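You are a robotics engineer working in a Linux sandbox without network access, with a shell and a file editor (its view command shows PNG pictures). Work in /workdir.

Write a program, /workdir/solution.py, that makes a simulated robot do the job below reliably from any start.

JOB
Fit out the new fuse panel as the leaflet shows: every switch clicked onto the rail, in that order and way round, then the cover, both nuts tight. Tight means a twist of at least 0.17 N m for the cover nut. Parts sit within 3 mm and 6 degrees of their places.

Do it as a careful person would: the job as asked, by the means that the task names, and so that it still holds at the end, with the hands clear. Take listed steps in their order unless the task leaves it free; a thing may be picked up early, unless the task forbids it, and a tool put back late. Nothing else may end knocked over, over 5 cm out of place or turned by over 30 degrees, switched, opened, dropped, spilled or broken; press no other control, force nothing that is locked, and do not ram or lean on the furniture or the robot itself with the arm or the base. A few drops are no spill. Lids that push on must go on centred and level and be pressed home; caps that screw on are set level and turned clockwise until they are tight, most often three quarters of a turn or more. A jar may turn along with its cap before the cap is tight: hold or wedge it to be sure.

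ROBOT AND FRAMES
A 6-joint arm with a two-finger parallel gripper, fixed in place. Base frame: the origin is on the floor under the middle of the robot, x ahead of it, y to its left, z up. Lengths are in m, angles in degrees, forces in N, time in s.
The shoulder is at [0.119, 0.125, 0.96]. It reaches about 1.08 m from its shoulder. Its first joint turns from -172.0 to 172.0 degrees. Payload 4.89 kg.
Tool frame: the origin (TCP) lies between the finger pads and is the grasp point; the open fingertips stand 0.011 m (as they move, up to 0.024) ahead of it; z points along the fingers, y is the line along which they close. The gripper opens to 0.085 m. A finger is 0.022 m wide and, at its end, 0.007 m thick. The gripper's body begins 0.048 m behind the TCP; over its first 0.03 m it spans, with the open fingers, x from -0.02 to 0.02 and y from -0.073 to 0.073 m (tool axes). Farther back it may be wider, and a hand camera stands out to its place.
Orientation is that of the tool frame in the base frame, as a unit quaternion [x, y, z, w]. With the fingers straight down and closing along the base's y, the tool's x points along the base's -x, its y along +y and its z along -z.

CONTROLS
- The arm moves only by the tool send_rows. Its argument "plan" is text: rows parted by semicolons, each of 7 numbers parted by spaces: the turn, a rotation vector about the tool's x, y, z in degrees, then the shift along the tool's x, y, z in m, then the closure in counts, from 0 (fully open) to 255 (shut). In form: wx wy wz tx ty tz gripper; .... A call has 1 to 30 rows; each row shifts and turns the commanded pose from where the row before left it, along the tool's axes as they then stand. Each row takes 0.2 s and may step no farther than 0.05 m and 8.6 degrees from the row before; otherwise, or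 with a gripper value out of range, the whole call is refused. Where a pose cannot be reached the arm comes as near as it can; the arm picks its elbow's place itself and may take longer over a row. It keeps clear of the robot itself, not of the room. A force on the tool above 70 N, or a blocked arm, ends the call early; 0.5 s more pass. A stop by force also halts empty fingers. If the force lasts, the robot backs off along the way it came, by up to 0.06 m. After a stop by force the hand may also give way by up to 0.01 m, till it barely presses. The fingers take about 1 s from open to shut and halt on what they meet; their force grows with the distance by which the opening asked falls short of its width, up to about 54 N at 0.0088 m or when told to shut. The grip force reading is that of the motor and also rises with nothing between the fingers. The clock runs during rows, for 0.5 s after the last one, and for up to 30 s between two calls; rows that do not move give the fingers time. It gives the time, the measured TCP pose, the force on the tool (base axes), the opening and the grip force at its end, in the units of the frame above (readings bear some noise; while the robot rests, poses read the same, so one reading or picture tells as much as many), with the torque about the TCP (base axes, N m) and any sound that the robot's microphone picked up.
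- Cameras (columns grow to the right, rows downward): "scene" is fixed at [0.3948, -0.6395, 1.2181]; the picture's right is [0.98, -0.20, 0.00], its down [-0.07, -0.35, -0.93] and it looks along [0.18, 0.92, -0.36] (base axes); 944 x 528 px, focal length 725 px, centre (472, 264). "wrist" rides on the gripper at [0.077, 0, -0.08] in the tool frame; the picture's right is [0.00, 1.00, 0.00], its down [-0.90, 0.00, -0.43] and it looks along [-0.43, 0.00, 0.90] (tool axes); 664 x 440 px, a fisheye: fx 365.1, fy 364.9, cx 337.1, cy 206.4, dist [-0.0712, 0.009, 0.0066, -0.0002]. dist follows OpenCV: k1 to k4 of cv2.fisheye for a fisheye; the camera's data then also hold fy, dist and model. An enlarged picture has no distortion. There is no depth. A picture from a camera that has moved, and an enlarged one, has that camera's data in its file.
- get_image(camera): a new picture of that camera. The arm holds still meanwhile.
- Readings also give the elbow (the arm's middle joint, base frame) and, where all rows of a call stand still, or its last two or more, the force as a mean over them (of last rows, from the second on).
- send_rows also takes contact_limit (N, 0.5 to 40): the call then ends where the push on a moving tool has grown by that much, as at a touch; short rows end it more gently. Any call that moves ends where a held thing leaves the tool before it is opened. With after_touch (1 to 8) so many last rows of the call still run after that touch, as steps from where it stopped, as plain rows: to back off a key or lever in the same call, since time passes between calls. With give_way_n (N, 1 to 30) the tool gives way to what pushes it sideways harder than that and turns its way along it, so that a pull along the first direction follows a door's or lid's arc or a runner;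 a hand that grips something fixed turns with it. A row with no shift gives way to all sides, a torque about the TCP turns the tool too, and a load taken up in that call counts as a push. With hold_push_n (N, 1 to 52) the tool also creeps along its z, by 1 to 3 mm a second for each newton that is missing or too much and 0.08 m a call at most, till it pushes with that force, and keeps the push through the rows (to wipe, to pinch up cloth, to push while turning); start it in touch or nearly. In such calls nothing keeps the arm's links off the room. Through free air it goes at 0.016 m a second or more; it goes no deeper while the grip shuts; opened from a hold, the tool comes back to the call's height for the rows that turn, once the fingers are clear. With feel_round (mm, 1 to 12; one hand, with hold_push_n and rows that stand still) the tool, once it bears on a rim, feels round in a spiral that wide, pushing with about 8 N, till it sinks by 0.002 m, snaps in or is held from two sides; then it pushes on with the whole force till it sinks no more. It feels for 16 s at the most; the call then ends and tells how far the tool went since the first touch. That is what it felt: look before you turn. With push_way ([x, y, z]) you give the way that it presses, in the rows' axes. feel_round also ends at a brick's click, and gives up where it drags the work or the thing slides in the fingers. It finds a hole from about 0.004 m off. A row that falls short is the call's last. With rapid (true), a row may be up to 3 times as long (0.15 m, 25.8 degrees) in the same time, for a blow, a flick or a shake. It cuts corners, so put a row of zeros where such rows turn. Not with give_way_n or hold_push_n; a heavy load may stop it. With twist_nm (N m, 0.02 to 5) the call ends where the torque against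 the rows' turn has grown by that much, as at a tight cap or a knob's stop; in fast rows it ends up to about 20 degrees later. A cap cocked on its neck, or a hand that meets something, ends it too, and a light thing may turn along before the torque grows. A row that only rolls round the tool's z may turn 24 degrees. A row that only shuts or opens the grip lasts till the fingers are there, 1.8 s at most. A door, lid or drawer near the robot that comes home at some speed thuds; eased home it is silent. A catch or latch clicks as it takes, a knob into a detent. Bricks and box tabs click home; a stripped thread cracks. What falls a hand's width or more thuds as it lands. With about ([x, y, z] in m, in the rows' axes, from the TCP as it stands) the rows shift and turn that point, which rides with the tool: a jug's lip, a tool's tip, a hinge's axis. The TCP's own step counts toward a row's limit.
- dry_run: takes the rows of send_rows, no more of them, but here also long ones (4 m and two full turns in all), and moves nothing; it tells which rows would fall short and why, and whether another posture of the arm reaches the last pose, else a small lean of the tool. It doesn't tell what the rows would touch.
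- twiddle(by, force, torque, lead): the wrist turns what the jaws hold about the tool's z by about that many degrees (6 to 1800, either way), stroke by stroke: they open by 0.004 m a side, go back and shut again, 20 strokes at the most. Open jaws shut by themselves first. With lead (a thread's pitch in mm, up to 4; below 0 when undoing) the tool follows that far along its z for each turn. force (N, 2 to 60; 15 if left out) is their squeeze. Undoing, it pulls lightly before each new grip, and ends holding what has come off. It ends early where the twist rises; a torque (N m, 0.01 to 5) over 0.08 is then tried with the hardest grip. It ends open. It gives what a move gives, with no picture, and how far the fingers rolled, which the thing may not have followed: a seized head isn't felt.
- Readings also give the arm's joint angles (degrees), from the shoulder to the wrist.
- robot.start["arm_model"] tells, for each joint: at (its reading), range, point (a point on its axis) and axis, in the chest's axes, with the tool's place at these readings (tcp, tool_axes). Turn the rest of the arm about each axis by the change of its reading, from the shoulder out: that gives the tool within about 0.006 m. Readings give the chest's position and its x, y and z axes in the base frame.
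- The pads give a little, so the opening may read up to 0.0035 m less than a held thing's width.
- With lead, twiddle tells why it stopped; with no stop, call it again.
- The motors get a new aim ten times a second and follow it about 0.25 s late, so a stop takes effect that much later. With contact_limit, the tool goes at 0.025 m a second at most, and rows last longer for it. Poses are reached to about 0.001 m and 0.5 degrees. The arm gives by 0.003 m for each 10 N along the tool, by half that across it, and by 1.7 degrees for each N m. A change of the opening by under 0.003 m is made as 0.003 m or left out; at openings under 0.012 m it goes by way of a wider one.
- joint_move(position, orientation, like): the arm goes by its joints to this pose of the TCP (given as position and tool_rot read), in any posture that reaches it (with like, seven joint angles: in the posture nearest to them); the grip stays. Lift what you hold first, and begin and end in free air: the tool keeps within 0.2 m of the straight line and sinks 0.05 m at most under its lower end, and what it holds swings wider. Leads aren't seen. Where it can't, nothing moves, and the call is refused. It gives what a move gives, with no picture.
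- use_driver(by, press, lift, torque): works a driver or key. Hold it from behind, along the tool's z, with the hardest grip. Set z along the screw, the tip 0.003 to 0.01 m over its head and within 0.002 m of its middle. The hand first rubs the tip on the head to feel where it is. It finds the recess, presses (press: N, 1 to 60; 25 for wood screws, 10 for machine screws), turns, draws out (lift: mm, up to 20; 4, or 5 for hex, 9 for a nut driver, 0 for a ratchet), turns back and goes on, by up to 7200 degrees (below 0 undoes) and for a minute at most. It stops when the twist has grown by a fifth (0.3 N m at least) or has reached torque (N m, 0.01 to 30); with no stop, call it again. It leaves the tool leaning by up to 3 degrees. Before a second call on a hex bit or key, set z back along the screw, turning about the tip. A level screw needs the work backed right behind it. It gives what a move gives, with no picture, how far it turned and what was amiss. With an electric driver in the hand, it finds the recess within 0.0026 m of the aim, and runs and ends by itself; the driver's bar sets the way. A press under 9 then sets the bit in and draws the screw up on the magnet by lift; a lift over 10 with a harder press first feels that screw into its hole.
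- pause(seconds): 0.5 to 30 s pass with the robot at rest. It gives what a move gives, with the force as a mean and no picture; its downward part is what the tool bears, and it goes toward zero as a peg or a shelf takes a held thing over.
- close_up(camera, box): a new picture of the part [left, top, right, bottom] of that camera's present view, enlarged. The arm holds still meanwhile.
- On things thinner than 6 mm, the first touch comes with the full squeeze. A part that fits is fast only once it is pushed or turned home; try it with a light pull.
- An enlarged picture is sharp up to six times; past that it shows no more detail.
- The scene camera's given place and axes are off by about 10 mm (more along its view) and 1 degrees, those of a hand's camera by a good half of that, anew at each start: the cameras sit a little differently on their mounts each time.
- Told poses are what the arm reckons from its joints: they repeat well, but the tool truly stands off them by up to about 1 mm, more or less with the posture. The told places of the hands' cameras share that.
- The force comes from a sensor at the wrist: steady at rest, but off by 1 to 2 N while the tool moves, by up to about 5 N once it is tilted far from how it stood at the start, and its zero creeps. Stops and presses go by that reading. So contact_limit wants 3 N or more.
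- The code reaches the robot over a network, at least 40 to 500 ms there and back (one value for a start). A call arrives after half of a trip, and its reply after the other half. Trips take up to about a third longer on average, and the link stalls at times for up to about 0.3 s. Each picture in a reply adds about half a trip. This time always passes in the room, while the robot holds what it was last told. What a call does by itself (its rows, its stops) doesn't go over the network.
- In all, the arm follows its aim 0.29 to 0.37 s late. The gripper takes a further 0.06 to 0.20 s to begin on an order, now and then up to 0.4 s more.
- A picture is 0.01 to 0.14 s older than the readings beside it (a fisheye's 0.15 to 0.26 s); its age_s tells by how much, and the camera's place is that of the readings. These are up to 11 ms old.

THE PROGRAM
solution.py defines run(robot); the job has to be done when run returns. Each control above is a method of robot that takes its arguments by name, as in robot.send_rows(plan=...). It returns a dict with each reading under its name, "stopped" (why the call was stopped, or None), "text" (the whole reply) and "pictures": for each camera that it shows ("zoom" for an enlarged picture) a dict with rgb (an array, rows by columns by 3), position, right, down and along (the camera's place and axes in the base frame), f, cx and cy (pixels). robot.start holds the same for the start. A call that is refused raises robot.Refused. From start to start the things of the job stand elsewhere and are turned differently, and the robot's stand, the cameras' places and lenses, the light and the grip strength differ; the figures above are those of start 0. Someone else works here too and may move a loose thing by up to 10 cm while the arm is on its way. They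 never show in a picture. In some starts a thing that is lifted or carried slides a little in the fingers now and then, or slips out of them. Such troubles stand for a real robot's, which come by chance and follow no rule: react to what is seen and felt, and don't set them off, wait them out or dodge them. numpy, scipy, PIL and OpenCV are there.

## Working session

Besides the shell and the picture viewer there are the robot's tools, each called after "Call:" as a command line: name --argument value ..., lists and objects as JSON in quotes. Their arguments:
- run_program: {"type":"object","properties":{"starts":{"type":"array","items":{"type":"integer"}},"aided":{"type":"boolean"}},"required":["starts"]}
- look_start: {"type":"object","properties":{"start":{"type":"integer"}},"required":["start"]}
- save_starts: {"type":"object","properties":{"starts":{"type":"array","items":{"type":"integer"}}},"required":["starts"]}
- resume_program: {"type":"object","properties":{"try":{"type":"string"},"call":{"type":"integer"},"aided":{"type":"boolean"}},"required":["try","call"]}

Start 0 reads:
time: 0.0
position: [0.6085, -0.1119, 1.0873]
tool_rot: [0.0, 1.0, 0.0, 0.001]
ft_force: [0.0, 0.0, 0.0]
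moment: [0.0, 0.0, 0.0]
grip_width: 0.0852
finger_force: 0.1
joint angles: [-25.4, 7.4, 0.0, 90.3, 97.7, 90.0, -25.4]
elbow: [0.1121, -0.017, 1.3809]
chest position: [-0.0, 0.0, 0.96]
chest axes: [[1.0, 0.0, 0.0], [0.0, 1.0, 0.0], [0.0, 0.0, 1.0]]
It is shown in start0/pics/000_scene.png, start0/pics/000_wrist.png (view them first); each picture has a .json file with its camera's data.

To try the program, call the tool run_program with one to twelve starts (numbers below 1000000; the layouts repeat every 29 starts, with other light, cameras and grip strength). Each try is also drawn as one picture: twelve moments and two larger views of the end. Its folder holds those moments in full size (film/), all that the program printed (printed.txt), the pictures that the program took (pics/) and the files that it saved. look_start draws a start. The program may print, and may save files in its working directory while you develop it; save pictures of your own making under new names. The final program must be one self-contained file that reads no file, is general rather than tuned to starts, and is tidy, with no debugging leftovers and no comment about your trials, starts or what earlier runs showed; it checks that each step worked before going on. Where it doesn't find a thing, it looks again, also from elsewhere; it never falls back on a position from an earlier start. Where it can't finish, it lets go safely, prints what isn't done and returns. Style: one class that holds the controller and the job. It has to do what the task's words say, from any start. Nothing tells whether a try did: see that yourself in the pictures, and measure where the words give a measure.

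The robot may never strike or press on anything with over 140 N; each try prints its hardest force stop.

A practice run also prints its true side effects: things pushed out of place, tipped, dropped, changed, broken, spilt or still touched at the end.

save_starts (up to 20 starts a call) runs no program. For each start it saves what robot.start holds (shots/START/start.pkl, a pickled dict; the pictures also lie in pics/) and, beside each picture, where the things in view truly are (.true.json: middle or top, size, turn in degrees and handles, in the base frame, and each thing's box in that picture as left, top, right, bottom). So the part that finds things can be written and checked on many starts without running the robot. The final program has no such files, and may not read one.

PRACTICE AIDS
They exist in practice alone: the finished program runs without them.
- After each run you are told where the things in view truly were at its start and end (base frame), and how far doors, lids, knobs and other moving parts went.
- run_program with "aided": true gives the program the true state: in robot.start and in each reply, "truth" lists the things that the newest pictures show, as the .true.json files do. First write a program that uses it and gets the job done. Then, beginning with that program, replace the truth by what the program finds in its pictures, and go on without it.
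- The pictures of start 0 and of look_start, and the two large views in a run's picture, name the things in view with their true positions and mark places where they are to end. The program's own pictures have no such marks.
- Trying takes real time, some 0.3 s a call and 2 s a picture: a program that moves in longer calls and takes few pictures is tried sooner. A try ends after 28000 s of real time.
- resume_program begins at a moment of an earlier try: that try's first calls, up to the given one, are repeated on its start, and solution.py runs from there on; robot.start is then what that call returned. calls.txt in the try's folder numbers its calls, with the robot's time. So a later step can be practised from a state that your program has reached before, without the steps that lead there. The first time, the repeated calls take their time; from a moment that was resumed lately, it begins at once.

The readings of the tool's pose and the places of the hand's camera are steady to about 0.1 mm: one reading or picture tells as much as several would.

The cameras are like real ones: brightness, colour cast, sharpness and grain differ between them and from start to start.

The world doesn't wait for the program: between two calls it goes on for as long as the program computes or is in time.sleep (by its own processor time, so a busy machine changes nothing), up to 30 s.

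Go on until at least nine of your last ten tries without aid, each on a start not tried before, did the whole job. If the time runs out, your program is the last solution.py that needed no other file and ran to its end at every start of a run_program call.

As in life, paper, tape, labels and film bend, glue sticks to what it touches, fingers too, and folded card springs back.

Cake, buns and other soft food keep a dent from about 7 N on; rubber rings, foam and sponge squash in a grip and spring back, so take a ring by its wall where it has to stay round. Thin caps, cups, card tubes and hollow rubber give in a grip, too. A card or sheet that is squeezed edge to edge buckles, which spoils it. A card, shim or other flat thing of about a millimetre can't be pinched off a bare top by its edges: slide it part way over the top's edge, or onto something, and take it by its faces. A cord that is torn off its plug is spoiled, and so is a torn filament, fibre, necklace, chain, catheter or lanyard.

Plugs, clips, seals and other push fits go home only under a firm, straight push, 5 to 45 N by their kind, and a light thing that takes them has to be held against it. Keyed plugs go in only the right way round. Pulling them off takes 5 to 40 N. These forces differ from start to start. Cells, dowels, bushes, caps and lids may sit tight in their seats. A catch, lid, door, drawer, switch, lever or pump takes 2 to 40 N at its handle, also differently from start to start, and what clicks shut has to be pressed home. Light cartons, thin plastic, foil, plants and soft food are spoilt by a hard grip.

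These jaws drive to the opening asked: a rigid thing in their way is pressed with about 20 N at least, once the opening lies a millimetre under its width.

```bash
cd /workdir; ls -laR . | head -50; cat start0/pics/*.json
```

```text
.:
total 16
drwxr-xr-x  4 agent agent 4096 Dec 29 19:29 .
drwxr-xr-x 22 root  root  4096 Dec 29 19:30 ..
drwxr-xr-x  2 agent agent 4096 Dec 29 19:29 pics
drwxr-xr-x  3 agent agent 4096 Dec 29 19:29 start0

./pics:
total 8
drwxr-xr-x 2 agent agent 4096 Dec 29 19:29 .
drwxr-xr-x 4 agent agent 4096 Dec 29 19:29 ..

./start0:
total 12
drwxr-xr-x 3 agent agent 4096 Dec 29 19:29 .
drwxr-xr-x 4 agent agent 4096 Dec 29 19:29 ..
drwxr-xr-x 2 agent agent 4096 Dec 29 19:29 pics

./start0/pics:
total 1056
drwxr-xr-x 2 agent agent   4096 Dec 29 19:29 .
drwxr-xr-x 3 agent agent   4096 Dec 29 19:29 ..
-rw-r--r-- 1 agent agent    198 Jan  1  1970 000_scene.json
-rw-r--r-- 1 agent agent 655413 Jan  1  1970 000_scene.png
-rw-r--r-- 1 agent agent    269 Jan  1  1970 000_wrist.json
-rw-r--r-- 1 agent agent 401426 Jan  1  1970 000_wrist.png
{"position": [0.3948, -0.6395, 1.2181], "right": [0.9802, -0.1979, 0.0], "down": [-0.0707, -0.3502, -0.934], "along": [0.1849, 0.9155, -0.3573], "f": 725.3, "cx": 472.0, "cy": 264.0, "age_s": 0.114}{"position": [0.5313, -0.1117, 1.167], "right": [-0.0001, 1.0, 0.0003], "down": [0.9025, -0.0, 0.4307], "along": [0.4307, 0.0003, -0.9025], "f": 365.1, "cx": 337.1, "cy": 206.4, "fy": 364.9, "dist": [-0.0712, 0.009, 0.0066, -0.0002], "model": "fisheye", "age_s": 0.183}
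```

View /workdir/start0/pics/000_scene.png

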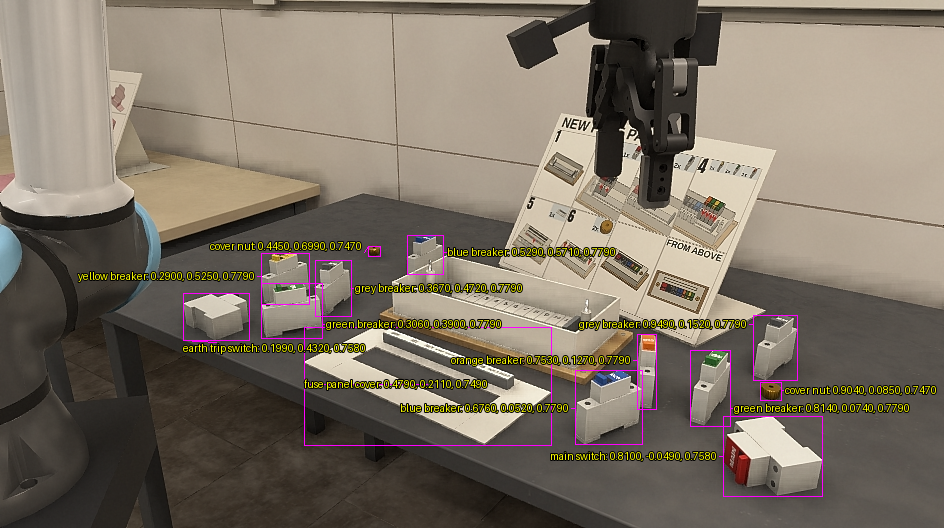

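View /workdir/start0/pics/000_wrist.png

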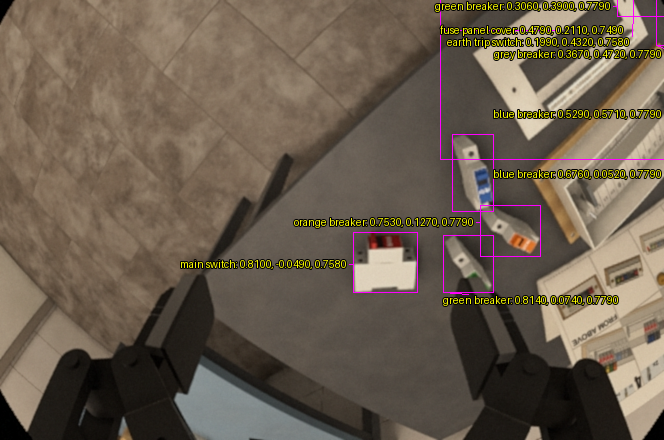

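Call:
save_starts --starts '[0,1,2,3,4,5,6,7,8,9,10,11,12,13,14,15,16,17,18,19]'

```text
shots/0: start.pkl, pics/000_scene.true.json, pics/000_wrist.true.json
shots/1: start.pkl, pics/000_scene.true.json, pics/000_wrist.true.json
shots/2: start.pkl, pics/000_scene.true.json, pics/000_wrist.true.json
shots/3: start.pkl, pics/000_scene.true.json, pics/000_wrist.true.json
shots/4: start.pkl, pics/000_scene.true.json, pics/000_wrist.true.json
shots/5: start.pkl, pics/000_scene.true.json, pics/000_wrist.true.json
shots/6: start.pkl, pics/000_scene.true.json, pics/000_wrist.true.json
shots/7: start.pkl, pics/000_scene.true.json, pics/000_wrist.true.json
shots/8: start.pkl, pics/000_scene.true.json, pics/000_wrist.true.json
shots/9: start.pkl, pics/000_scene.true.json, pics/000_wrist.true.json
shots/10: start.pkl, pics/000_scene.true.json, pics/000_wrist.true.json
shots/11: start.pkl, pics/000_scene.true.json, pics/000_wrist.true.json
shots/12: start.pkl, pics/000_scene.true.json, pics/000_wrist.true.json
shots/13: start.pkl, pics/000_scene.true.json, pics/000_wrist.true.json
shots/14: start.pkl, pics/000_scene.true.json, pics/000_wrist.true.json
shots/15: start.pkl, pics/000_scene.true.json, pics/000_wrist.true.json
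shots/16: start.pkl, pics/000_scene.true.json, pics/000_wrist.true.json
shots/17: start.pkl, pics/000_scene.true.json, pics/000_wrist.true.json
shots/18: start.pkl, pics/000_scene.true.json, pics/000_wrist.true.json
shots/19: start.pkl, pics/000_scene.true.json, pics/000_wrist.true.json
```

```bash
cd /workdir; ls -R | head -40; nproc; free -g; python3 -V; pip list 2>/dev/null
```

```text
.:
pics
shots
start0

./pics:

./shots:
0
1
10
11
12
13
14
15
16
17
18
19
2
3
4
5
6
7
8
9

./shots/0:
pics
start.pkl

./shots/0/pics:
000_scene.json
000_scene.png
000_scene.true.json
000_wrist.json
000_wrist.png
000_wrist.true.json
2
               total        used        free      shared  buff/cache   available
Mem:               3           0           3           0           0           3
Swap:              0           0           0
Python 3.13.15
```

Call:
save_starts --starts '[20,21,22,23,24,25,26,27,28,29,30,31]'

```text
shots/20: start.pkl, pics/000_scene.true.json, pics/000_wrist.true.json
shots/21: start.pkl, pics/000_scene.true.json, pics/000_wrist.true.json
shots/22: start.pkl, pics/000_scene.true.json, pics/000_wrist.true.json
shots/23: start.pkl, pics/000_scene.true.json, pics/000_wrist.true.json
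shots/24: start.pkl, pics/000_scene.true.json, pics/000_wrist.true.json
shots/25: start.pkl, pics/000_scene.true.json, pics/000_wrist.true.json
shots/26: start.pkl, pics/000_scene.true.json, pics/000_wrist.true.json
shots/27: start.pkl, pics/000_scene.true.json, pics/000_wrist.true.json
shots/28: start.pkl, pics/000_scene.true.json, pics/000_wrist.true.json
shots/29: start.pkl, pics/000_scene.true.json, pics/000_wrist.true.json
shots/30: start.pkl, pics/000_scene.true.json, pics/000_wrist.true.json
shots/31: start.pkl, pics/000_scene.true.json, pics/000_wrist.true.json
```

```bash
cd /workdir; cat shots/0/pics/000_scene.true.json; echo; python3 -c "
import pickle,numpy,scipy,cv2,PIL
print(numpy.__version__,scipy.__version__,cv2.__version__,PIL.__version__)
s=pickle.load(open('shots/0/start.pkl','rb'))
for k,v in s.items():
    if k=='pictures':
        for c,p in v.items(): print(c,{a:(b if a!='rgb' else b.shape) for a,b in p.items()})
    else: print(k,':',v)
"
```

```text
{"time_s": 0.0, "things": [{"name": "fuse panel cover", "centre": [0.479, 0.211, 0.749], "size": [0.31, 0.14, 0.019], "yaw": -48.0, "tilt": 0, "foot_top_z": [0.74, 0.759], "box": [304, 327, 551, 445]}, {"name": "main switch", "centre": [0.81, -0.049, 0.758], "size": [0.036, 0.083, 0.077], "yaw": -176.0, "tilt": 90, "foot_top_z": [0.74, 0.776], "box": [723, 416, 822, 496]}, {"name": "earth trip switch", "centre": [0.199, 0.432, 0.758], "size": [0.036, 0.083, 0.077], "yaw": 38.0, "tilt": 90, "foot_top_z": [0.74, 0.776], "box": [183, 293, 249, 340]}, {"name": "grey breaker", "centre": [0.367, 0.472, 0.779], "size": [0.018, 0.083, 0.077], "yaw": -29.0, "tilt": 0, "foot_top_z": [0.74, 0.817], "box": [315, 260, 351, 316]}, {"name": "grey breaker", "centre": [0.949, 0.152, 0.779], "size": [0.018, 0.083, 0.077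], "yaw": -56.0, "tilt": 0, "foot_top_z": [0.74, 0.817], "box": [753, 315, 797, 380]}, {"name": "blue breaker", "centre": [0.676, 0.052, 0.779], "size": [0.018, 0.083, 0.077], "yaw": -69.0, "tilt": 0, "foot_top_z": [0.74, 0.817], "box": [575, 370, 642, 444]}, {"name": "blue breaker", "centre": [0.529, 0.571, 0.779], "size": [0.018, 0.083, 0.077], "yaw": -44.0, "tilt": 0, "foot_top_z": [0.74, 0.817], "box": [407, 235, 443, 274]}, {"name": "orange breaker", "centre": [0.753, 0.127, 0.779], "size": [0.018, 0.083, 0.077], "yaw": -23.0, "tilt": 0, "foot_top_z": [0.74, 0.817], "box": [637, 334, 656, 409]}, {"name": "green breaker", "centre": [0.306, 0.39, 0.779], "size": [0.018, 0.083, 0.077], "yaw": -75.0, "tilt": 0, "foot_top_z": [0.74, 0.817], "box": [261, 283, 322, 338]}, {"name": "yellow breaker", "centre": [0.29, 0.525, 0.779], "size": [0.018, 0.083, 0.077], "yaw": -46.0, "tilt": 0, "foot_top_z": [0.74, 0.817], "box": [261, 253, 309, 304]}, {"name": "green breaker", "centre": [0.814, 0.074, 0.779], "size": [0.018, 0.083, 0.077], "yaw": -46.0, "tilt": 0, "foot_top_z": [0.74, 0.817], "box": [690, 350, 730, 426]}, {"name": "cover nut", "centre": [0.445, 0.699, 0.747], "size": [0.024, 0.024, 0.014], "yaw": -111.0, "tilt": 0, "foot_top_z": [0.74, 0.754], "box": [368, 246, 380, 256]}, {"name": "cover nut", "centre": [0.904, 0.085, 0.747], "size": [0.024, 0.024, 0.014], "yaw": 99.0, "tilt": 0, "foot_top_z": [0.74, 0.754], "box": [760, 382, 781, 400]}]}
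2.3.5 1.16.1 4.12.0 12.3.0
stopped : None
text : time: 0.0
position: [0.6085, -0.1119, 1.0873]
tool_rot: [0.0, 1.0, 0.0, 0.001]
ft_force: [0.0, 0.0, 0.0]
moment: [0.0, 0.0, 0.0]
grip_width: 0.0852
finger_force: 0.1
joint angles: [-25.4, 7.4, 0.0, 90.3, 97.7, 90.0, -25.4]
elbow: [0.1121, -0.017, 1.3809]
chest position: [-0.0, 0.0, 0.96]
chest axes: [[1.0, 0.0, 0.0], [0.0, 1.0, 0.0], [0.0, 0.0, 1.0]]
time : 0.0
position : [0.6085, -0.1119, 1.0873]
tool_rot : [0.0, 1.0, 0.0, 0.001]
ft_force : [0.0, 0.0, 0.0]
moment : [0.0, 0.0, 0.0]
grip_width : 0.0852
finger_force : 0.1
joint angles : [-25.4, 7.4, 0.0, 90.3, 97.7, 90.0, -25.4]
elbow : [0.1121, -0.017, 1.3809]
chest position : [-0.0, 0.0, 0.96]
chest axes : [[1.0, 0.0, 0.0], [0.0, 1.0, 0.0], [0.0, 0.0, 1.0]]
scene {'position': array([ 0.3948, -0.6395,  1.2181]), 'right': array([ 0.9802, -0.1979,  0.    ]), 'down': array([-0.0707, -0.3502, -0.934 ]), 'along': array([ 0.1849,  0.9155, -0.3573]), 'f': 725.3, 'cx': 472.0, 'cy': 264.0, 'age_s': 0.114, 'rgb': (528, 944, 3)}
wrist {'position': array([ 0.5313, -0.1117,  1.167 ]), 'right': array([-1.e-04,  1.e+00,  3.e-04]), 'down': array([ 0.9025, -0.    ,  0.4307]), 'along': array([ 4.307e-01,  3.000e-04, -9.025e-01]), 'f': 365.1, 'cx': 337.1, 'cy': 206.4, 'fy': 364.9, 'dist': array([-0.0712,  0.009 ,  0.0066, -0.0002]), 'model': 'fisheye', 'age_s': 0.183, 'rgb': (440, 664, 3)}
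arm_model : {'at': [-25.39, 7.39, 0.0, 90.27, 97.74, 89.98, -25.42], 'range': [[-170.0, 170.0], [-95.0, 112.0], [0.0, 0.0], [2.0, 164.0], [-66.0, 273.0], [-170.0, 170.0], [-175.0, 175.0]], 'point': [[0.06, 0.0, 0.0], [0.1192, 0.1247, 0.0], [0.1192, 0.1247, 0.0], [0.1124, -0.0171, 0.4215], [0.4634, -0.1837, 0.3692], [0.5178, -0.069, 0.3692], [0.6083, -0.1119, 0.2694]], 'axis': [[0.0, 0.0, 1.0], [0.4288, 0.9034, 0.0], [0.0, 0.0, 0.0], [0.4288, 0.9034, 0.0], [-0.4288, -0.9034, 0.0], [-0.9034, 0.4288, -0.0013], [0.0013, -0.0003, -1.0]], 'slides': [False, False, False, False, False, False, False], 'tcp': [0.6085, -0.1119, 0.1273], 'tool_axes': [[-1.0, -0.0005, -0.0013], [-0.0005, 1.0, -0.0003], [0.0013, -0.0003, -1.0]]}
```

View /workdir/shots/0/pics/000_scene.png

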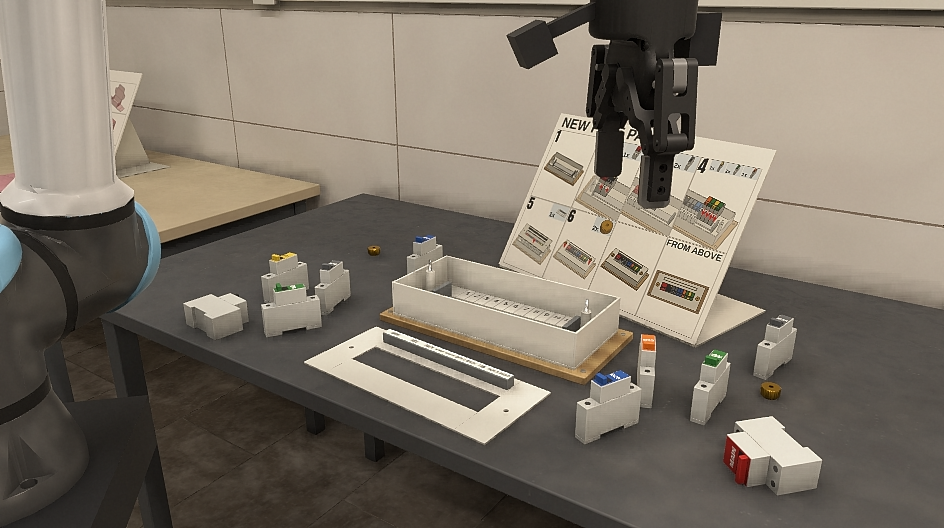

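```bash
cd /workdir; mkdir -p tmp; cat > montage.py <<'E'
import sys,cv2,numpy as np
def montage(files,cols,out,scale=1.0):
    ims=[cv2.imread(f) for f in files]
    h=max(i.shape[0] for i in ims);w=max(i.shape[1] for i in ims)
    rows=(len(ims)+cols-1)//cols
    M=np.zeros((rows*h,cols*w,3),np.uint8)
    for k,i in enumerate(ims):
        i=i.copy();cv2.putText(i,files[k][-32:],(5,15),0,0.5,(0,255,0),1)
        M[k//cols*h:k//cols*h+i.shape[0],k%cols*w:k%cols*w+i.shape[1]]=i
    cv2.imwrite(out,cv2.resize(M,None,fx=scale,fy=scale,interpolation=cv2.INTER_AREA if scale<1 else cv2.INTER_CUBIC))
if __name__=='__main__':
    montage(sys.argv[4:],int(sys.argv[2]),sys.argv[1],float(sys.argv[3]))
E
python3 montage.py tmp/m1.png 2 1.0 shots/{1,2,3,4,5,6}/pics/000_scene.png
python3 montage.py tmp/m2.png 3 0.7 shots/{7,8,9,10,11,12,13,14,15,16,17,18}/pics/000_scene.png
python3 - <<'E'
import json,pickle
for s in range(32):
    st=pickle.load(open(f'shots/{s}/start.pkl','rb'))
    t={}
    for c in ['scene','wrist']:
        for x in json.load(open(f'shots/{s}/pics/000_{c}.true.json'))['things']: t[tuple(x['centre'])]=x
    t=list(t.values())
    cov=[x for x in t if 'panel' in x['name']]
    print(s,st['position'],st['arm_model']['point'][1],st['chest position'],st['pictures']['scene']['position'],len(t),[(c['name'],c['centre'],c['yaw'],c['size']) for c in cov],[x['name'] for x in t if x['tilt']>5])
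E
```

```text
0 [0.6085, -0.1119, 1.0873] [0.1192, 0.1247, 0.0] [-0.0, 0.0, 0.96] [ 0.3948 -0.6395  1.2181] 13 [('fuse panel cover', [0.479, 0.211, 0.749], -48.0, [0.31, 0.14, 0.019])] ['main switch', 'earth trip switch']
1 [0.5592, 0.0344, 1.0552] [0.0877, 0.1352, 0.0] [-0.0001, 0.0, 0.9599] [-0.5589  0.7924  1.1576] 13 [('fuse panel cover', [0.511, 0.256, 0.749], -45.0, [0.31, 0.14, 0.019])] ['earth trip switch']
2 [0.548, 0.1153, 1.0563] [0.0653, 0.1379, 0.0] [-0.0, -0.0002, 0.9601] [-0.2713  0.333   1.2997] 13 [('fuse panel cover', [0.547, 0.071, 0.749], -37.0, [0.31, 0.14, 0.019])] ['main switch', 'earth trip switch']
3 [0.1145, 0.5661, 1.0807] [-0.0704, 0.0452, 0.0] [-0.0, 0.0002, 0.96] [ 0.9864 -0.3946  1.2936] 13 [('fuse panel cover', [0.512, 0.243, 0.749], -44.0, [0.31, 0.14, 0.019])] ['main switch', 'earth trip switch']
4 [0.3119, 0.4927, 1.0592] [-0.0441, 0.0907, 0.0] [0.0001, 0.0001, 0.9599] [ 0.4606 -0.7495  1.2363] 13 [('fuse panel cover', [0.495, 0.192, 0.749], -42.0, [0.31, 0.14, 0.019])] ['main switch', 'earth trip switch']
5 [0.5594, 0.0373, 1.0927] [0.0869, 0.1354, 0.0] [0.0001, 0.0, 0.96] [ 0.8816 -0.4137  1.2959] 13 [('fuse panel cover', [0.502, 0.303, 0.749], -42.0, [0.31, 0.14, 0.019])] ['main switch']
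6 [0.0905, 0.6059, 1.0734] [-0.0729, 0.0373, 0.0] [0.0001, -0.0001, 0.96] [-0.436   0.4594  1.3229] 13 [('fuse panel cover', [0.474, 0.218, 0.749], -50.0, [0.31, 0.14, 0.019])] ['earth trip switch']
7 [0.5812, 0.2491, 1.095] [0.031, 0.1349, 0.0] [-0.0, 0.0, 0.9601] [-0.4082  0.4024  1.2658] 13 [('fuse panel cover', [0.502, 0.252, 0.749], 138.0, [0.31, 0.14, 0.019])] ['main switch', 'earth trip switch']
8 [0.5056, 0.0647, 1.0766] [0.0816, 0.1363, 0.0] [-0.0002, -0.0002, 0.9599] [ 0.6454 -0.7042  1.2224] 13 [('fuse panel cover', [0.507, 0.119, 0.749], -46.0, [0.31, 0.14, 0.019])] ['main switch', 'earth trip switch']
9 [0.115, 0.4814, 1.095] [-0.0674, 0.053, 0.0] [-0.0, -0.0, 0.9599] [-0.1196  0.8866  1.186 ] 12 [('fuse panel cover', [0.497, 0.19, 0.749], -50.0, [0.31, 0.14, 0.019])] ['earth trip switch']
10 [0.3914, 0.2471, 1.0402] [0.0178, 0.1314, 0.0] [-0.0001, -0.0002, 0.9601] [ 0.5033 -0.611   1.1801] 13 [('fuse panel cover', [0.534, 0.21, 0.749], -46.0, [0.31, 0.14, 0.019])] ['main switch', 'earth trip switch']
11 [0.5332, 0.1722, 1.0253] [0.0491, 0.1376, 0.0] [0.0002, 0.0, 0.9601] [-0.952   0.7718  1.5934] 13 [('fuse panel cover', [0.514, 0.253, 0.749], -44.0, [0.31, 0.14, 0.019])] ['main switch', 'earth trip switch']
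12 [0.5368, 0.2336, 1.0405] [0.0326, 0.1353, 0.0] [0.0001, 0.0, 0.9601] [ 0.759  -0.5168  1.2375] 13 [('fuse panel cover', [0.539, 0.313, 0.749], -44.0, [0.31, 0.14, 0.019])] ['main switch', 'earth trip switch']
13 [0.3016, 0.5471, 1.0892] [-0.0505, 0.0826, 0.0] [0.0001, 0.0, 0.96] [ 1.2044 -0.4764  1.1898] 13 [('fuse panel cover', [0.65, 0.255, 0.749], -44.0, [0.31, 0.14, 0.019])] ['main switch', 'earth trip switch']
14 [0.3262, 0.3556, 1.0474] [-0.0205, 0.1121, 0.0] [0.0, 0.0001, 0.9599] [-0.262   0.6802  1.3086] 13 [('fuse panel cover', [0.473, 0.273, 0.749], -47.0, [0.31, 0.14, 0.019])] []
15 [0.2383, 0.4499, 1.0473] [-0.0492, 0.0844, 0.0] [0.0, 0.0, 0.9598] [-0.2054  0.8027  1.2056] 13 [('fuse panel cover', [0.549, 0.347, 0.749], -47.0, [0.31, 0.14, 0.019])] ['main switch', 'earth trip switch']
16 [0.1942, 0.56, 1.0563] [-0.063, 0.0625, 0.0] [-0.0, 0.0, 0.9599] [-0.6832  0.4061  1.4714] 13 [('fuse panel cover', [0.468, 0.16, 0.749], -47.0, [0.31, 0.14, 0.019])] ['main switch', 'earth trip switch']
17 [0.5833, 0.1021, 1.111] [0.0685, 0.1377, 0.0] [0.0001, 0.0001, 0.96] [ 0.4171 -0.81    1.3869] 12 [('fuse panel cover', [0.527, 0.325, 0.749], -44.0, [0.31, 0.14, 0.019])] ['main switch', 'earth trip switch']
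18 [0.4303, 0.2871, 1.0303] [0.0102, 0.1287, 0.0] [-0.0, 0.0, 0.96] [ 0.8336 -0.7375  1.2329] 13 [('fuse panel cover', [0.485, 0.196, 0.749], -50.0, [0.31, 0.14, 0.019])] ['main switch', 'earth trip switch']
19 [0.5603, -0.0116, 1.0424] [0.1, 0.1321, 0.0] [0.0001, 0.0001, 0.9599] [-0.3343  0.3124  1.2727] 13 [('fuse panel cover', [0.463, 0.288, 0.749], -48.0, [0.31, 0.14, 0.019])] ['main switch', 'earth trip switch']
20 [0.284, 0.3838, 1.0721] [-0.0327, 0.1022, 0.0] [0.0, -0.0001, 0.9598] [ 1.0918 -0.4529  1.2303] 13 [('fuse panel cover', [0.479, 0.277, 0.749], -49.0, [0.31, 0.14, 0.019])] ['main switch', 'earth trip switch']
21 [0.3829, 0.464, 1.0306] [-0.0314, 0.1034, 0.0] [0.0, 0.0001, 0.96] [ 0.2321 -0.858   1.3121] 14 [('fuse panel cover', [0.451, 0.306, 0.749], -44.0, [0.31, 0.14, 0.019]), ('fuse panel leaflet', [0.702, 0.674, 0.873], -58.0, [0.42, 0.193, 0.265])] ['main switch', 'earth trip switch']
22 [0.27, 0.5268, 1.0503] [-0.0525, 0.08, 0.0] [-0.0, -0.0003, 0.96] [-0.2834  0.4075  1.1725] 13 [('fuse panel cover', [0.584, 0.178, 0.749], 140.0, [0.31, 0.14, 0.019])] ['main switch', 'earth trip switch']
23 [0.5853, 0.162, 1.1092] [0.0527, 0.1378, 0.0] [-0.0, 0.0001, 0.9598] [-0.2408  0.331   1.2742] 13 [('fuse panel cover', [0.568, 0.191, 0.749], -44.0, [0.31, 0.14, 0.019])] ['earth trip switch']
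24 [0.5417, 0.0175, 1.0753] [0.0935, 0.1339, 0.0] [-0.0, -0.0002, 0.96] [-0.3238  0.6202  1.0731] 13 [('fuse panel cover', [0.516, 0.241, 0.749], -39.0, [0.31, 0.14, 0.019])] ['main switch', 'earth trip switch']
25 [0.1518, 0.5635, 1.0652] [-0.0672, 0.0536, 0.0] [0.0, -0.0, 0.9599] [-0.4596  0.4723  1.339 ] 13 [('fuse panel cover', [0.439, 0.303, 0.749], -45.0, [0.31, 0.14, 0.019])] ['main switch', 'earth trip switch']
26 [0.5604, 0.0052, 1.1149] [0.0955, 0.1334, 0.0] [0.0001, 0.0, 0.9599] [ 0.6328 -0.6335  1.1293] 13 [('fuse panel cover', [0.487, 0.265, 0.749], -43.0, [0.31, 0.14, 0.019])] ['main switch', 'earth trip switch']
27 [0.5605, 0.0108, 1.1052] [0.0941, 0.1337, 0.0] [-0.0, -0.0, 0.9599] [ 1.0425 -0.3909  1.2362] 13 [('fuse panel cover', [0.604, 0.311, 0.749], -47.0, [0.31, 0.14, 0.019])] ['main switch', 'earth trip switch']
28 [0.5938, 0.1173, 1.1209] [0.0644, 0.1379, 0.0] [-0.0001, -0.0001, 0.9601] [ 0.7241 -0.5765  1.271 ] 13 [('fuse panel cover', [0.512, 0.24, 0.749], -44.0, [0.31, 0.14, 0.019])] ['main switch', 'earth trip switch']
29 [0.5814, 0.0404, 1.0546] [0.085, 0.1357, 0.0] [-0.0, 0.0001, 0.9599] [-0.287   0.5274  1.2699] 13 [('fuse panel cover', [0.479, 0.211, 0.749], -48.0, [0.31, 0.14, 0.019])] ['main switch', 'earth trip switch']
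30 [0.294, 0.3601, 1.0714] [-0.0265, 0.1075, 0.0] [0.0001, -0.0, 0.9598] [-0.4066  0.9798  1.3184] 12 [('fuse panel cover', [0.511, 0.256, 0.749], -45.0, [0.31, 0.14, 0.019])] ['earth trip switch']
31 [0.5599, -0.0241, 1.0737] [0.1033, 0.131, 0.0] [-0.0, -0.0001, 0.9599] [-0.1225  0.7532  1.0904] 13 [('fuse panel cover', [0.547, 0.071, 0.749], -37.0, [0.31, 0.14, 0.019])] ['main switch', 'earth trip switch']
```

View /workdir/tmp/m1.png

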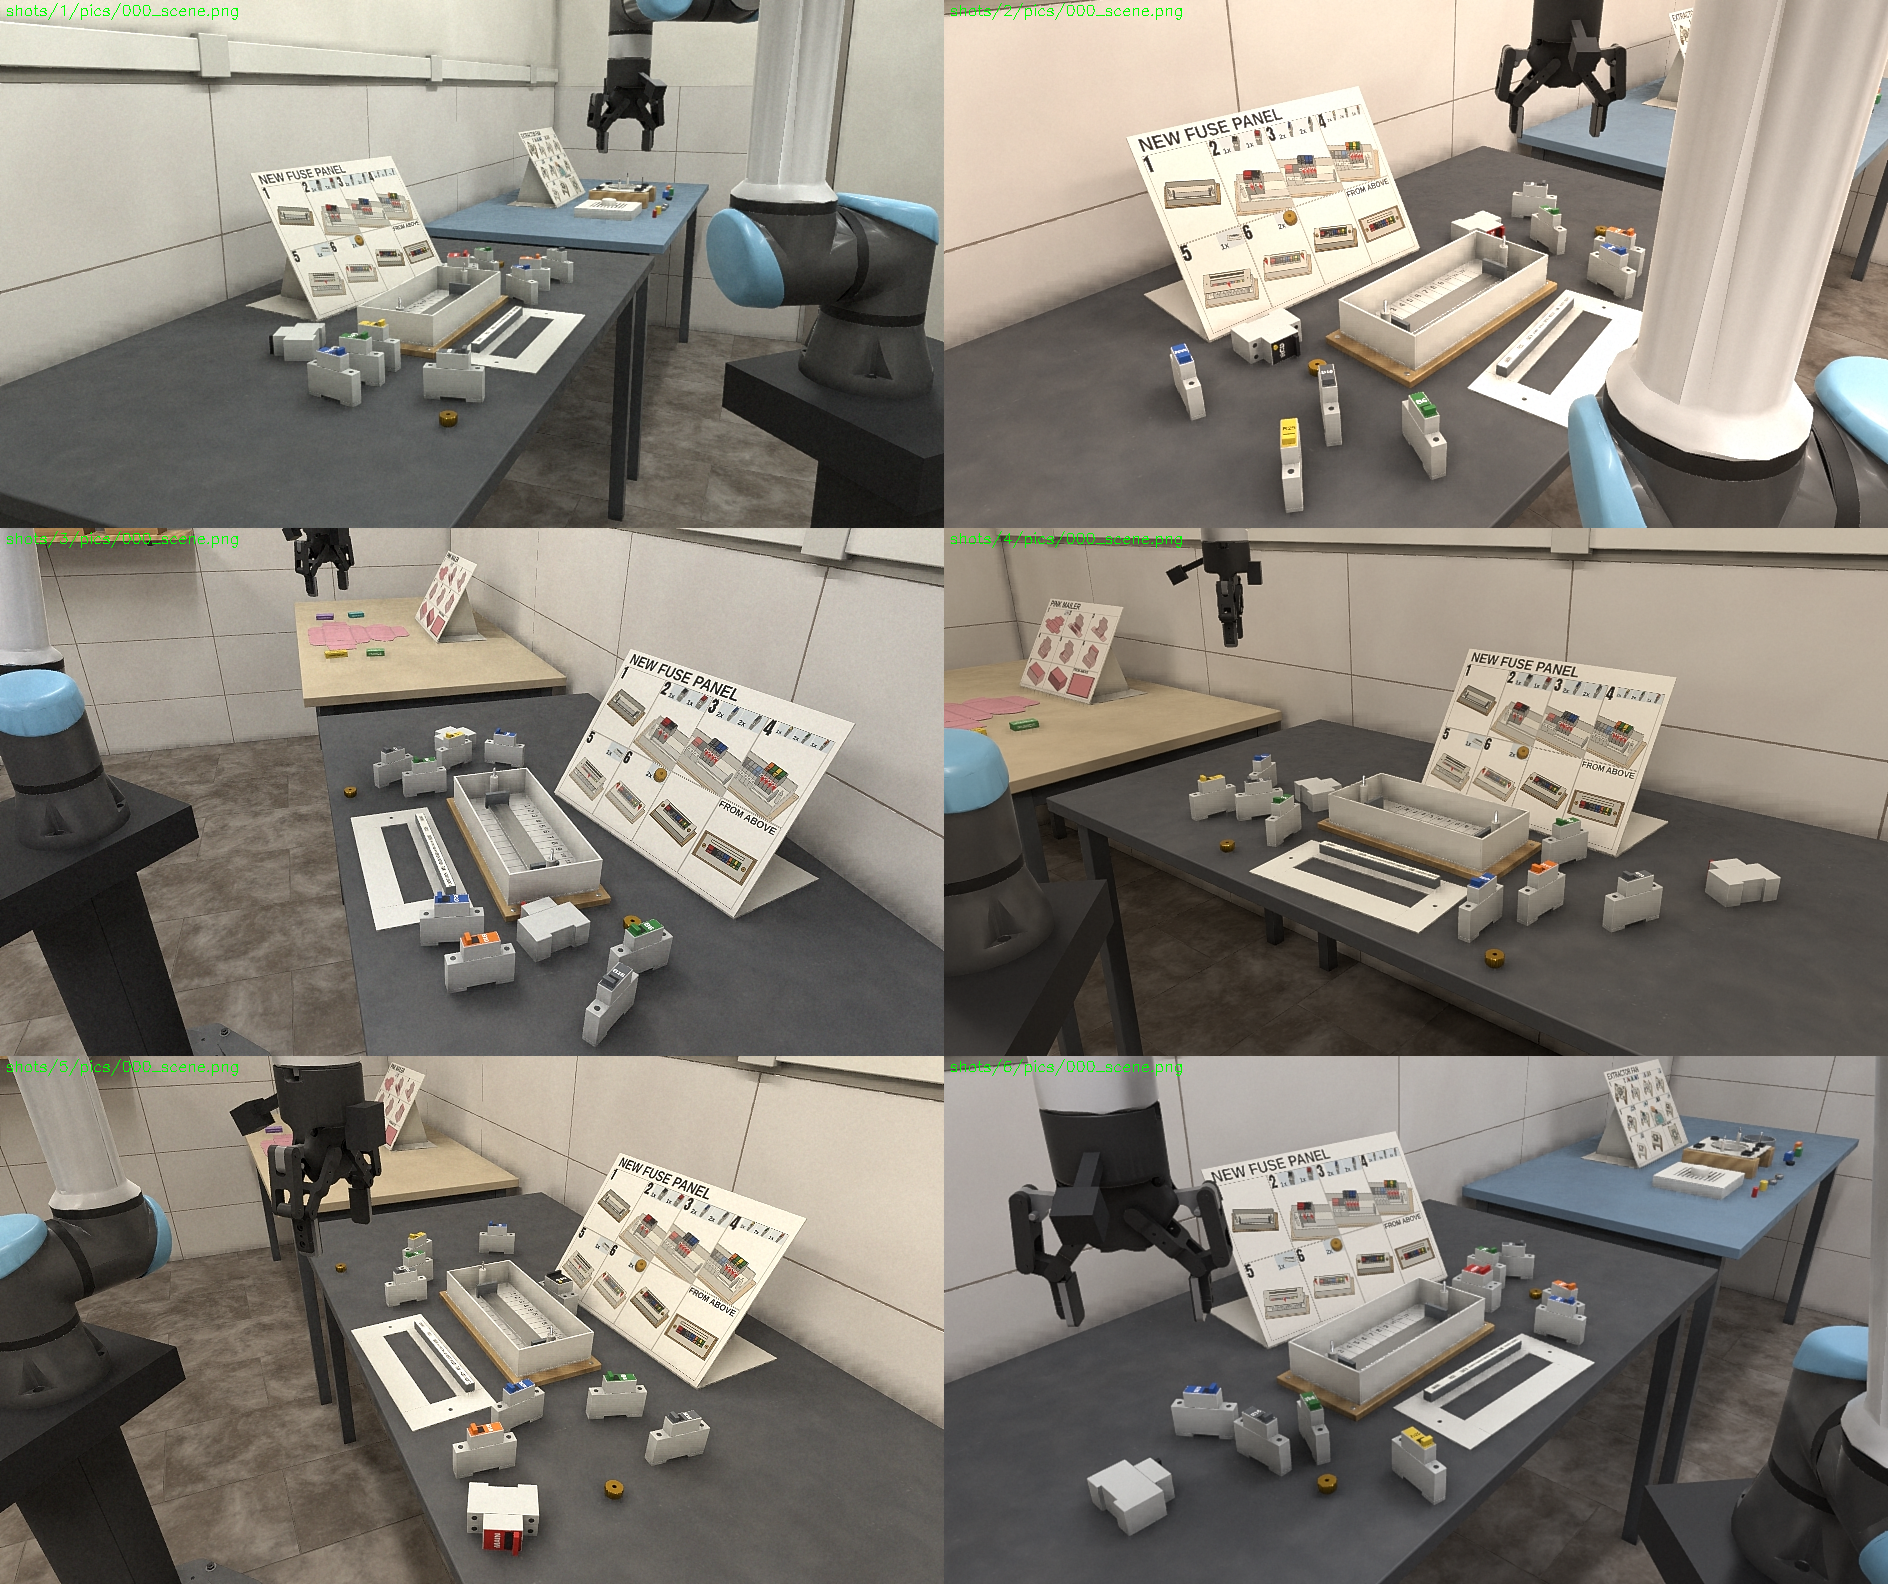

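```bash
cd /workdir; cat > solution.py <<'E'
import numpy as np, os, time
from scipy.spatial.transform import Rotation as Rot
def down(yaw):
    # tool x along -(cos,sin), y along (-sin,cos)
    c,s=np.cos(np.radians(yaw)),np.sin(np.radians(yaw))
    return np.array([[-c,-s,0],[-s,c,0],[0,0,-1.]])
def run(robot):
    print(os.getcwd(), os.listdir('.'))
    print([m for m in dir(robot) if not m.startswith('_')])
    print(robot.start.get('truth'))
    r=robot.close_up(camera='scene',box=[180,80,500,350]); print(r['text'])
    for b in ([180,110,340,230],[280,90,440,210],[200,210,360,330],[310,170,470,290]):
        r=robot.close_up(camera='scene',box=b)
    print({k:(v if k!='rgb' else v.shape) for k,v in r['pictures']['zoom'].items()})
    for p in ([0.62,0.2,1.0],[0.62,0.2,0.9]):
        r=robot.joint_move(position=p,orientation=Rot.from_matrix(down(45)).as_quat().tolist()); print(r['text'])
        r=robot.get_image(camera='wrist'); print(r['text'])
        r=robot.close_up(camera='wrist',box=[166,110,498,330]); print(r['text'])
        print({k:(v if k!='rgb' else v.shape) for k,v in r['pictures']['zoom'].items()})
    r=robot.send_rows(plan='0 0 0 0 0 -0.03 0'); print(r['text'],r['pictures'].keys(), r.keys())
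    print(r.get('truth'))
E
```

```text
(no output)
```

Call:
run_program --starts '[2]' --aided true

```text
start 2: the program ran to its end; ended at 5 s after 12 calls; force stops 0; side effects: none; picture: runs/003_start2/film.png
truly, at the start (base frame, m): fuse panel cover middle [0.547, 0.071, 0.749], turned -37.0 degrees; main switch middle [0.908, 0.14, 0.758], turned -142.0 degrees; earth trip switch middle [0.57, 0.476, 0.758], turned -140.0 degrees; grey breaker middle [0.411, 0.391, 0.779], turned -82.0 degrees; grey breaker middle [1.007, 0.025, 0.779], turned -19.0 degrees; blue breaker middle [0.718, -0.038, 0.779], turned -61.0 degrees; blue breaker middle [0.464, 0.568, 0.779], turned -64.0 degrees; orange breaker middle [0.783, -0.07, 0.779], turned -43.0 degrees; green breaker middle [0.351, 0.285, 0.779], turned -70.0 degrees; yellow breaker middle [0.314, 0.426, 0.779], turned -84.0 degrees; green breaker middle [0.88, 0.027, 0.779], turned -68.0 degrees; cover nut middle [0.513, 0.413, 0.747], turned -2.0 degrees; cover nut middle [0.919, -0.084, 0.747], turned -97.0 degrees
truly, at the end (base frame, m): fuse panel cover middle [0.547, 0.071, 0.749], turned -37.0 degrees; main switch middle [0.908, 0.14, 0.758], turned -142.0 degrees; earth trip switch middle [0.57, 0.476, 0.758], turned -140.0 degrees; grey breaker middle [0.411, 0.391, 0.779], turned -82.0 degrees; grey breaker middle [1.007, 0.025, 0.779], turned -19.0 degrees; blue breaker middle [0.718, -0.038, 0.779], turned -61.0 degrees; blue breaker middle [0.464, 0.568, 0.779], turned -64.0 degrees; orange breaker middle [0.783, -0.07, 0.779], turned -43.0 degrees; green breaker middle [0.351, 0.285, 0.779], turned -70.0 degrees; yellow breaker middle [0.314, 0.426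, 0.779], turned -84.0 degrees; green breaker middle [0.88, 0.027, 0.779], turned -68.0 degrees; cover nut middle [0.513, 0.413, 0.747], turned -2.0 degrees; cover nut middle [0.919, -0.084, 0.747], turned -97.0 degrees; fuse panel leaflet middle [0.804, 0.476, 0.873], turned -48.0 degrees
.3, 119.0, 89.9, -38.4]
elbow: [0.1949, 0.023, 1.3632]
joints allow a turn about the tool's z of: [210.0, -130.0]
chest position: [-0.0, -0.0002, 0.9601]
chest axes: [[1.0, 0.0, 0.0], [0.0, 1.0, 0.0], [0.0, 0.0, 1.0]] dict_keys([]) dict_keys(['stopped', 'text', 'time', 'position', 'tool_rot', 'ft_force', 'moment', 'grip_width', 'finger_force', 'joint angles', 'elbow', "joints allow a turn about the tool's z of", 'chest position', 'chest axes', 'truth', 'pictures'])
[{'name': 'fuse panel cover', 'centre': [0.547, 0.071, 0.749], 'size': [0.31, 0.14, 0.019], 'yaw': -37.0, 'tilt': 0, 'foot_top_z': [0.74, 0.759]}, {'name': 'main switch', 'centre': [0.908, 0.14, 0.758], 'size': [0.036, 0.083, 0.077], 'yaw': -142.0, 'tilt': 90, 'foot_top_z': [0.74, 0.776]}, {'name': 'earth trip switch', 'centre': [0.57, 0.476, 0.758], 'size': [0.036, 0.083, 0.077], 'yaw': -140.0, 'tilt': 90, 'foot_top_z': [0.74, 0.776]}, {'name': 'grey breaker', 'centre': [0.411, 0.391, 0.779], 'size': [0.018, 0.083, 0.077], 'yaw': -82.0, 'tilt': 0, 'foot_top_z': [0.74, 0.817]}, {'name': 'grey breaker', 'centre': [1.007, 0.025, 0.779], 'size': [0.018, 0.083, 0.077], 'yaw': -19.0, 'tilt': 0, 'foot_top_z': [0.74, 0.817]}, {'name': 'blue breaker', 'centre': [0.718, -0.038, 0.779], 'size': [0.018, 0.083, 0.077], 'yaw': -61.0, 'tilt': 0, 'foot_top_z': [0.74, 0.817]}, {'name': 'blue breaker', 'centre': [0.464, 0.568, 0.779], 'size': [0.018, 0.083, 0.077], 'yaw': -64.0, 'tilt': 0, 'foot_top_z': [0.74, 0.817]}, {'name': 'orange breaker',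 'centre': [0.783, -0.07, 0.779], 'size': [0.018, 0.083, 0.077], 'yaw': -43.0, 'tilt': 0, 'foot_top_z': [0.74, 0.817]}, {'name': 'green breaker', 'centre': [0.351, 0.285, 0.779], 'size': [0.018, 0.083, 0.077], 'yaw': -70.0, 'tilt': 0, 'foot_top_z': [0.74, 0.817]}, {'name': 'yellow breaker', 'centre': [0.314, 0.426, 0.779], 'size': [0.018, 0.083, 0.077], 'yaw': -84.0, 'tilt': 0, 'foot_top_z': [0.74, 0.817]}, {'name': 'green breaker', 'centre': [0.88, 0.027, 0.779], 'size': [0.018, 0.083, 0.077], 'yaw': -68.0, 'tilt': 0, 'foot_top_z': [0.74, 0.817]}, {'name': 'cover nut', 'centre': [0.513, 0.413, 0.747], 'size': [0.024, 0.024, 0.014], 'yaw': -2.0, 'tilt': 0, 'foot_top_z': [0.74, 0.754]}, {'name': 'cover nut', 'centre': [0.919, -0.084, 0.747], 'size': [0.024, 0.024, 0.014], 'yaw': -97.0, 'tilt': 0, 'foot_top_z': [0.74, 0.754]}, {'name': 'fuse panel leaflet', 'centre': [0.804, 0.476, 0.873], 'size': [0.42, 0.193, 0.265], 'yaw': -48.0, 'tilt': 0, 'foot_top_z': [0.74, 1.005]}]
```

```bash
cd /workdir; ls -R runs/003_start2; cat runs/003_start2/calls.txt; cut -c1-600 runs/003_start2/printed.txt
```

```text
runs/003_start2:
calls.txt
film
film.png
pics
printed.txt
solution.py

runs/003_start2/film:
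00_0s.png
01_0s.png
02_0s.png
03_5s.png
04_5s.png
05_5s.png
06_5s.png
07_5s.png
08_5s.png
09_5s.png
10_5s.png
11_5s.png

runs/003_start2/pics:
000_scene.json
000_scene.png
000_wrist.json
000_wrist.png
001_zoom.json
001_zoom.png
002_zoom.json
002_zoom.png
003_zoom.json
003_zoom.png
004_zoom.json
004_zoom.png
005_zoom.json
005_zoom.png
007_wrist.json
007_wrist.png
008_zoom.json
008_zoom.png
010_wrist.json
010_wrist.png
011_zoom.json
011_zoom.png
1 0.1 s close_up
2 0.2 s close_up
3 0.4 s close_up
4 0.5 s close_up
5 0.7 s close_up
6 2.4 s joint_move
7 2.5 s get_image
8 2.6 s close_up
9 4.0 s joint_move
10 4.1 s get_image
11 4.2 s close_up
12 5.3 s send_rows
/workdir/runs/003_start2 ['.link', 'solution.py', 'printed.txt', 'pics']
['Refused', 'start']
[{'name': 'fuse panel cover', 'centre': [0.547, 0.071, 0.749], 'size': [0.31, 0.14, 0.019], 'yaw': -37.0, 'tilt': 0, 'foot_top_z': [0.74, 0.759]}, {'name': 'main switch', 'centre': [0.908, 0.14, 0.758], 'size': [0.036, 0.083, 0.077], 'yaw': -142.0, 'tilt': 90, 'foot_top_z': [0.74, 0.776]}, {'name': 'earth trip switch', 'centre': [0.57, 0.476, 0.758], 'size': [0.036, 0.083, 0.077], 'yaw': -140.0, 'tilt': 90, 'foot_top_z': [0.74, 0.776]}, {'name': 'grey breaker', 'centre': [0.411, 0.391, 0.779], 'size': [0.018, 0.083, 0.077], 'yaw': -82.0, 'tilt': 0, 'foot_top_z': [0.74, 0.817]}, {'name': 'grey 
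1.96 times; it has an f, cx and cy of its own
{'position': array([-0.2713,  0.333 ,  1.2997]), 'right': array([-0.0354, -0.9994,  0.    ]), 'down': array([-0.4517,  0.016 , -0.892 ]), 'along': array([ 0.8915, -0.0316, -0.452 ]), 'f': 3170.2, 'cx': 832.8, 'cy': 413.6, 'age_s': 0.036, 'rgb': (528, 944, 3)}
time: 2.4
position: [0.62, 0.2, 0.9996]
tool_rot: [-0.384, 0.924, 0.001, 0.001]
ft_force: [0.0, -0.7, 0.2]
moment: [0.09, -0.02, 0.01]
grip_width: 0.0851
finger_force: 0.0
joint angles: [6.6, 14.9, 0.0, 94.3, 109.2, 89.9, -38.5]
elbow: [0.1679, 0.0188, 1.3712]
chest position: [-0.0, -0.0002, 0.9601]
chest axes: [[1.0, 0.0001, 0.0], [-0.0001, 1.0, 0.0], [0.0, 0.0, 1.0]]
taken
1.73 times; it has an f, cx and cy of its own
{'position': array([0.5658, 0.1452, 1.0796]), 'right': array([-0.7068,  0.7074,  0.0011]), 'down': array([0.639 , 0.6378, 0.43  ]), 'along': array([ 0.3034,  0.3046, -0.9028]), 'f': 631.6, 'cx': 344.1, 'cy': 302.4, 'age_s': 0.232, 'rgb': (664, 664, 3)}
time: 4.0
position: [0.6202, 0.2001, 0.9002]
tool_rot: [-0.383, 0.924, 0.001, 0.0]
ft_force: [0.1, -0.5, 0.1]
moment: [0.06, 0.04, 0.03]
grip_width: 0.0851
finger_force: 0.1
joint angles: [6.6, 20.9, 0.0, 102.3, 123.1, 89.9, -38.4]
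elbow: [0.21, 0.024, 1.3569]
chest position: [-0.0, -0.0002, 0.9601]
chest axes: [[1.0, 0.0, 0.0], [0.0, 1.0, 0.0], [0.0, 0.0, 1.0]]
taken
1.73 times; it has an f, cx and cy of its own
{'position': array([0.566 , 0.1455, 0.9799]), 'right': array([-7.063e-01,  7.079e-01,  4.000e-04]), 'down': array([0.6394, 0.6377, 0.4294]), 'along': array([ 0.3038,  0.3035, -0.9031]), 'f': 631.6, 'cx': 344.1, 'cy': 302.4, 'age_s': 0.218, 'rgb': (664, 664, 3)}
time: 5.3
position: [0.6197, 0.2, 0.9301]
tool_rot: [-0.383, 0.924, 0.001, 0.0]
ft_force: [0.0, -0.9, -0.7]
moment: [0.13, 0.03, 0.01]
grip_width: 0.0851
finger_force: 0.1
joint angles: [6.6, 18.7, 0.0, 100.3, 119.0, 89.9, -38.4]
elbow: [0.1949, 0.023, 1.3632]
joints allow a turn about the tool's z of: [210.0, -130.0]
chest position: [-0.0, -0.0002, 0.9601]
chest axes: [[1.0, 0.0, 0.0], [0.0, 1.0, 0.0], [0.0, 0.0, 1.0]] dict_keys([]) dict_keys(['stopped', 'text', 'time', 'position', 'tool_rot', 'ft_force', 'moment', 'grip_width', 'finger_force', 'joint angles', 'elbow', "joints allow a turn about the tool's z of", 'chest position', 'chest axes', 'truth', 'pictures'])
[{'name': 'fuse panel cover', 'centre': [0.547, 0.071, 0.749], 'size': [0.31, 0.14, 0.019], 'yaw': -37.0, 'tilt': 0, 'foot_top_z': [0.74, 0.759]}, {'name': 'main switch', 'centre': [0.908, 0.14, 0.758], 'size': [0.036, 0.083, 0.077], 'yaw': -142.0, 'tilt': 90, 'foot_top_z': [0.74, 0.776]}, {'name': 'earth trip switch', 'centre': [0.57, 0.476, 0.758], 'size': [0.036, 0.083, 0.077], 'yaw': -140.0, 'tilt': 90, 'foot_top_z': [0.74, 0.776]}, {'name': 'grey breaker', 'centre': [0.411, 0.391, 0.779], 'size': [0.018, 0.083, 0.077], 'yaw': -82.0, 'tilt': 0, 'foot_top_z': [0.74, 0.817]}, {'name': 'grey 
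```

```bash
cd /workdir; python3 montage.py tmp/m1.png 2 1.0 runs/003_start2/pics/00{2,3,4,5}_zoom.png;  python3 montage.py tmp/m2.png 2 1.3 runs/003_start2/pics/{007_wrist,008_zoom,010_wrist,011_zoom}.png
```

```text
(no output)
```

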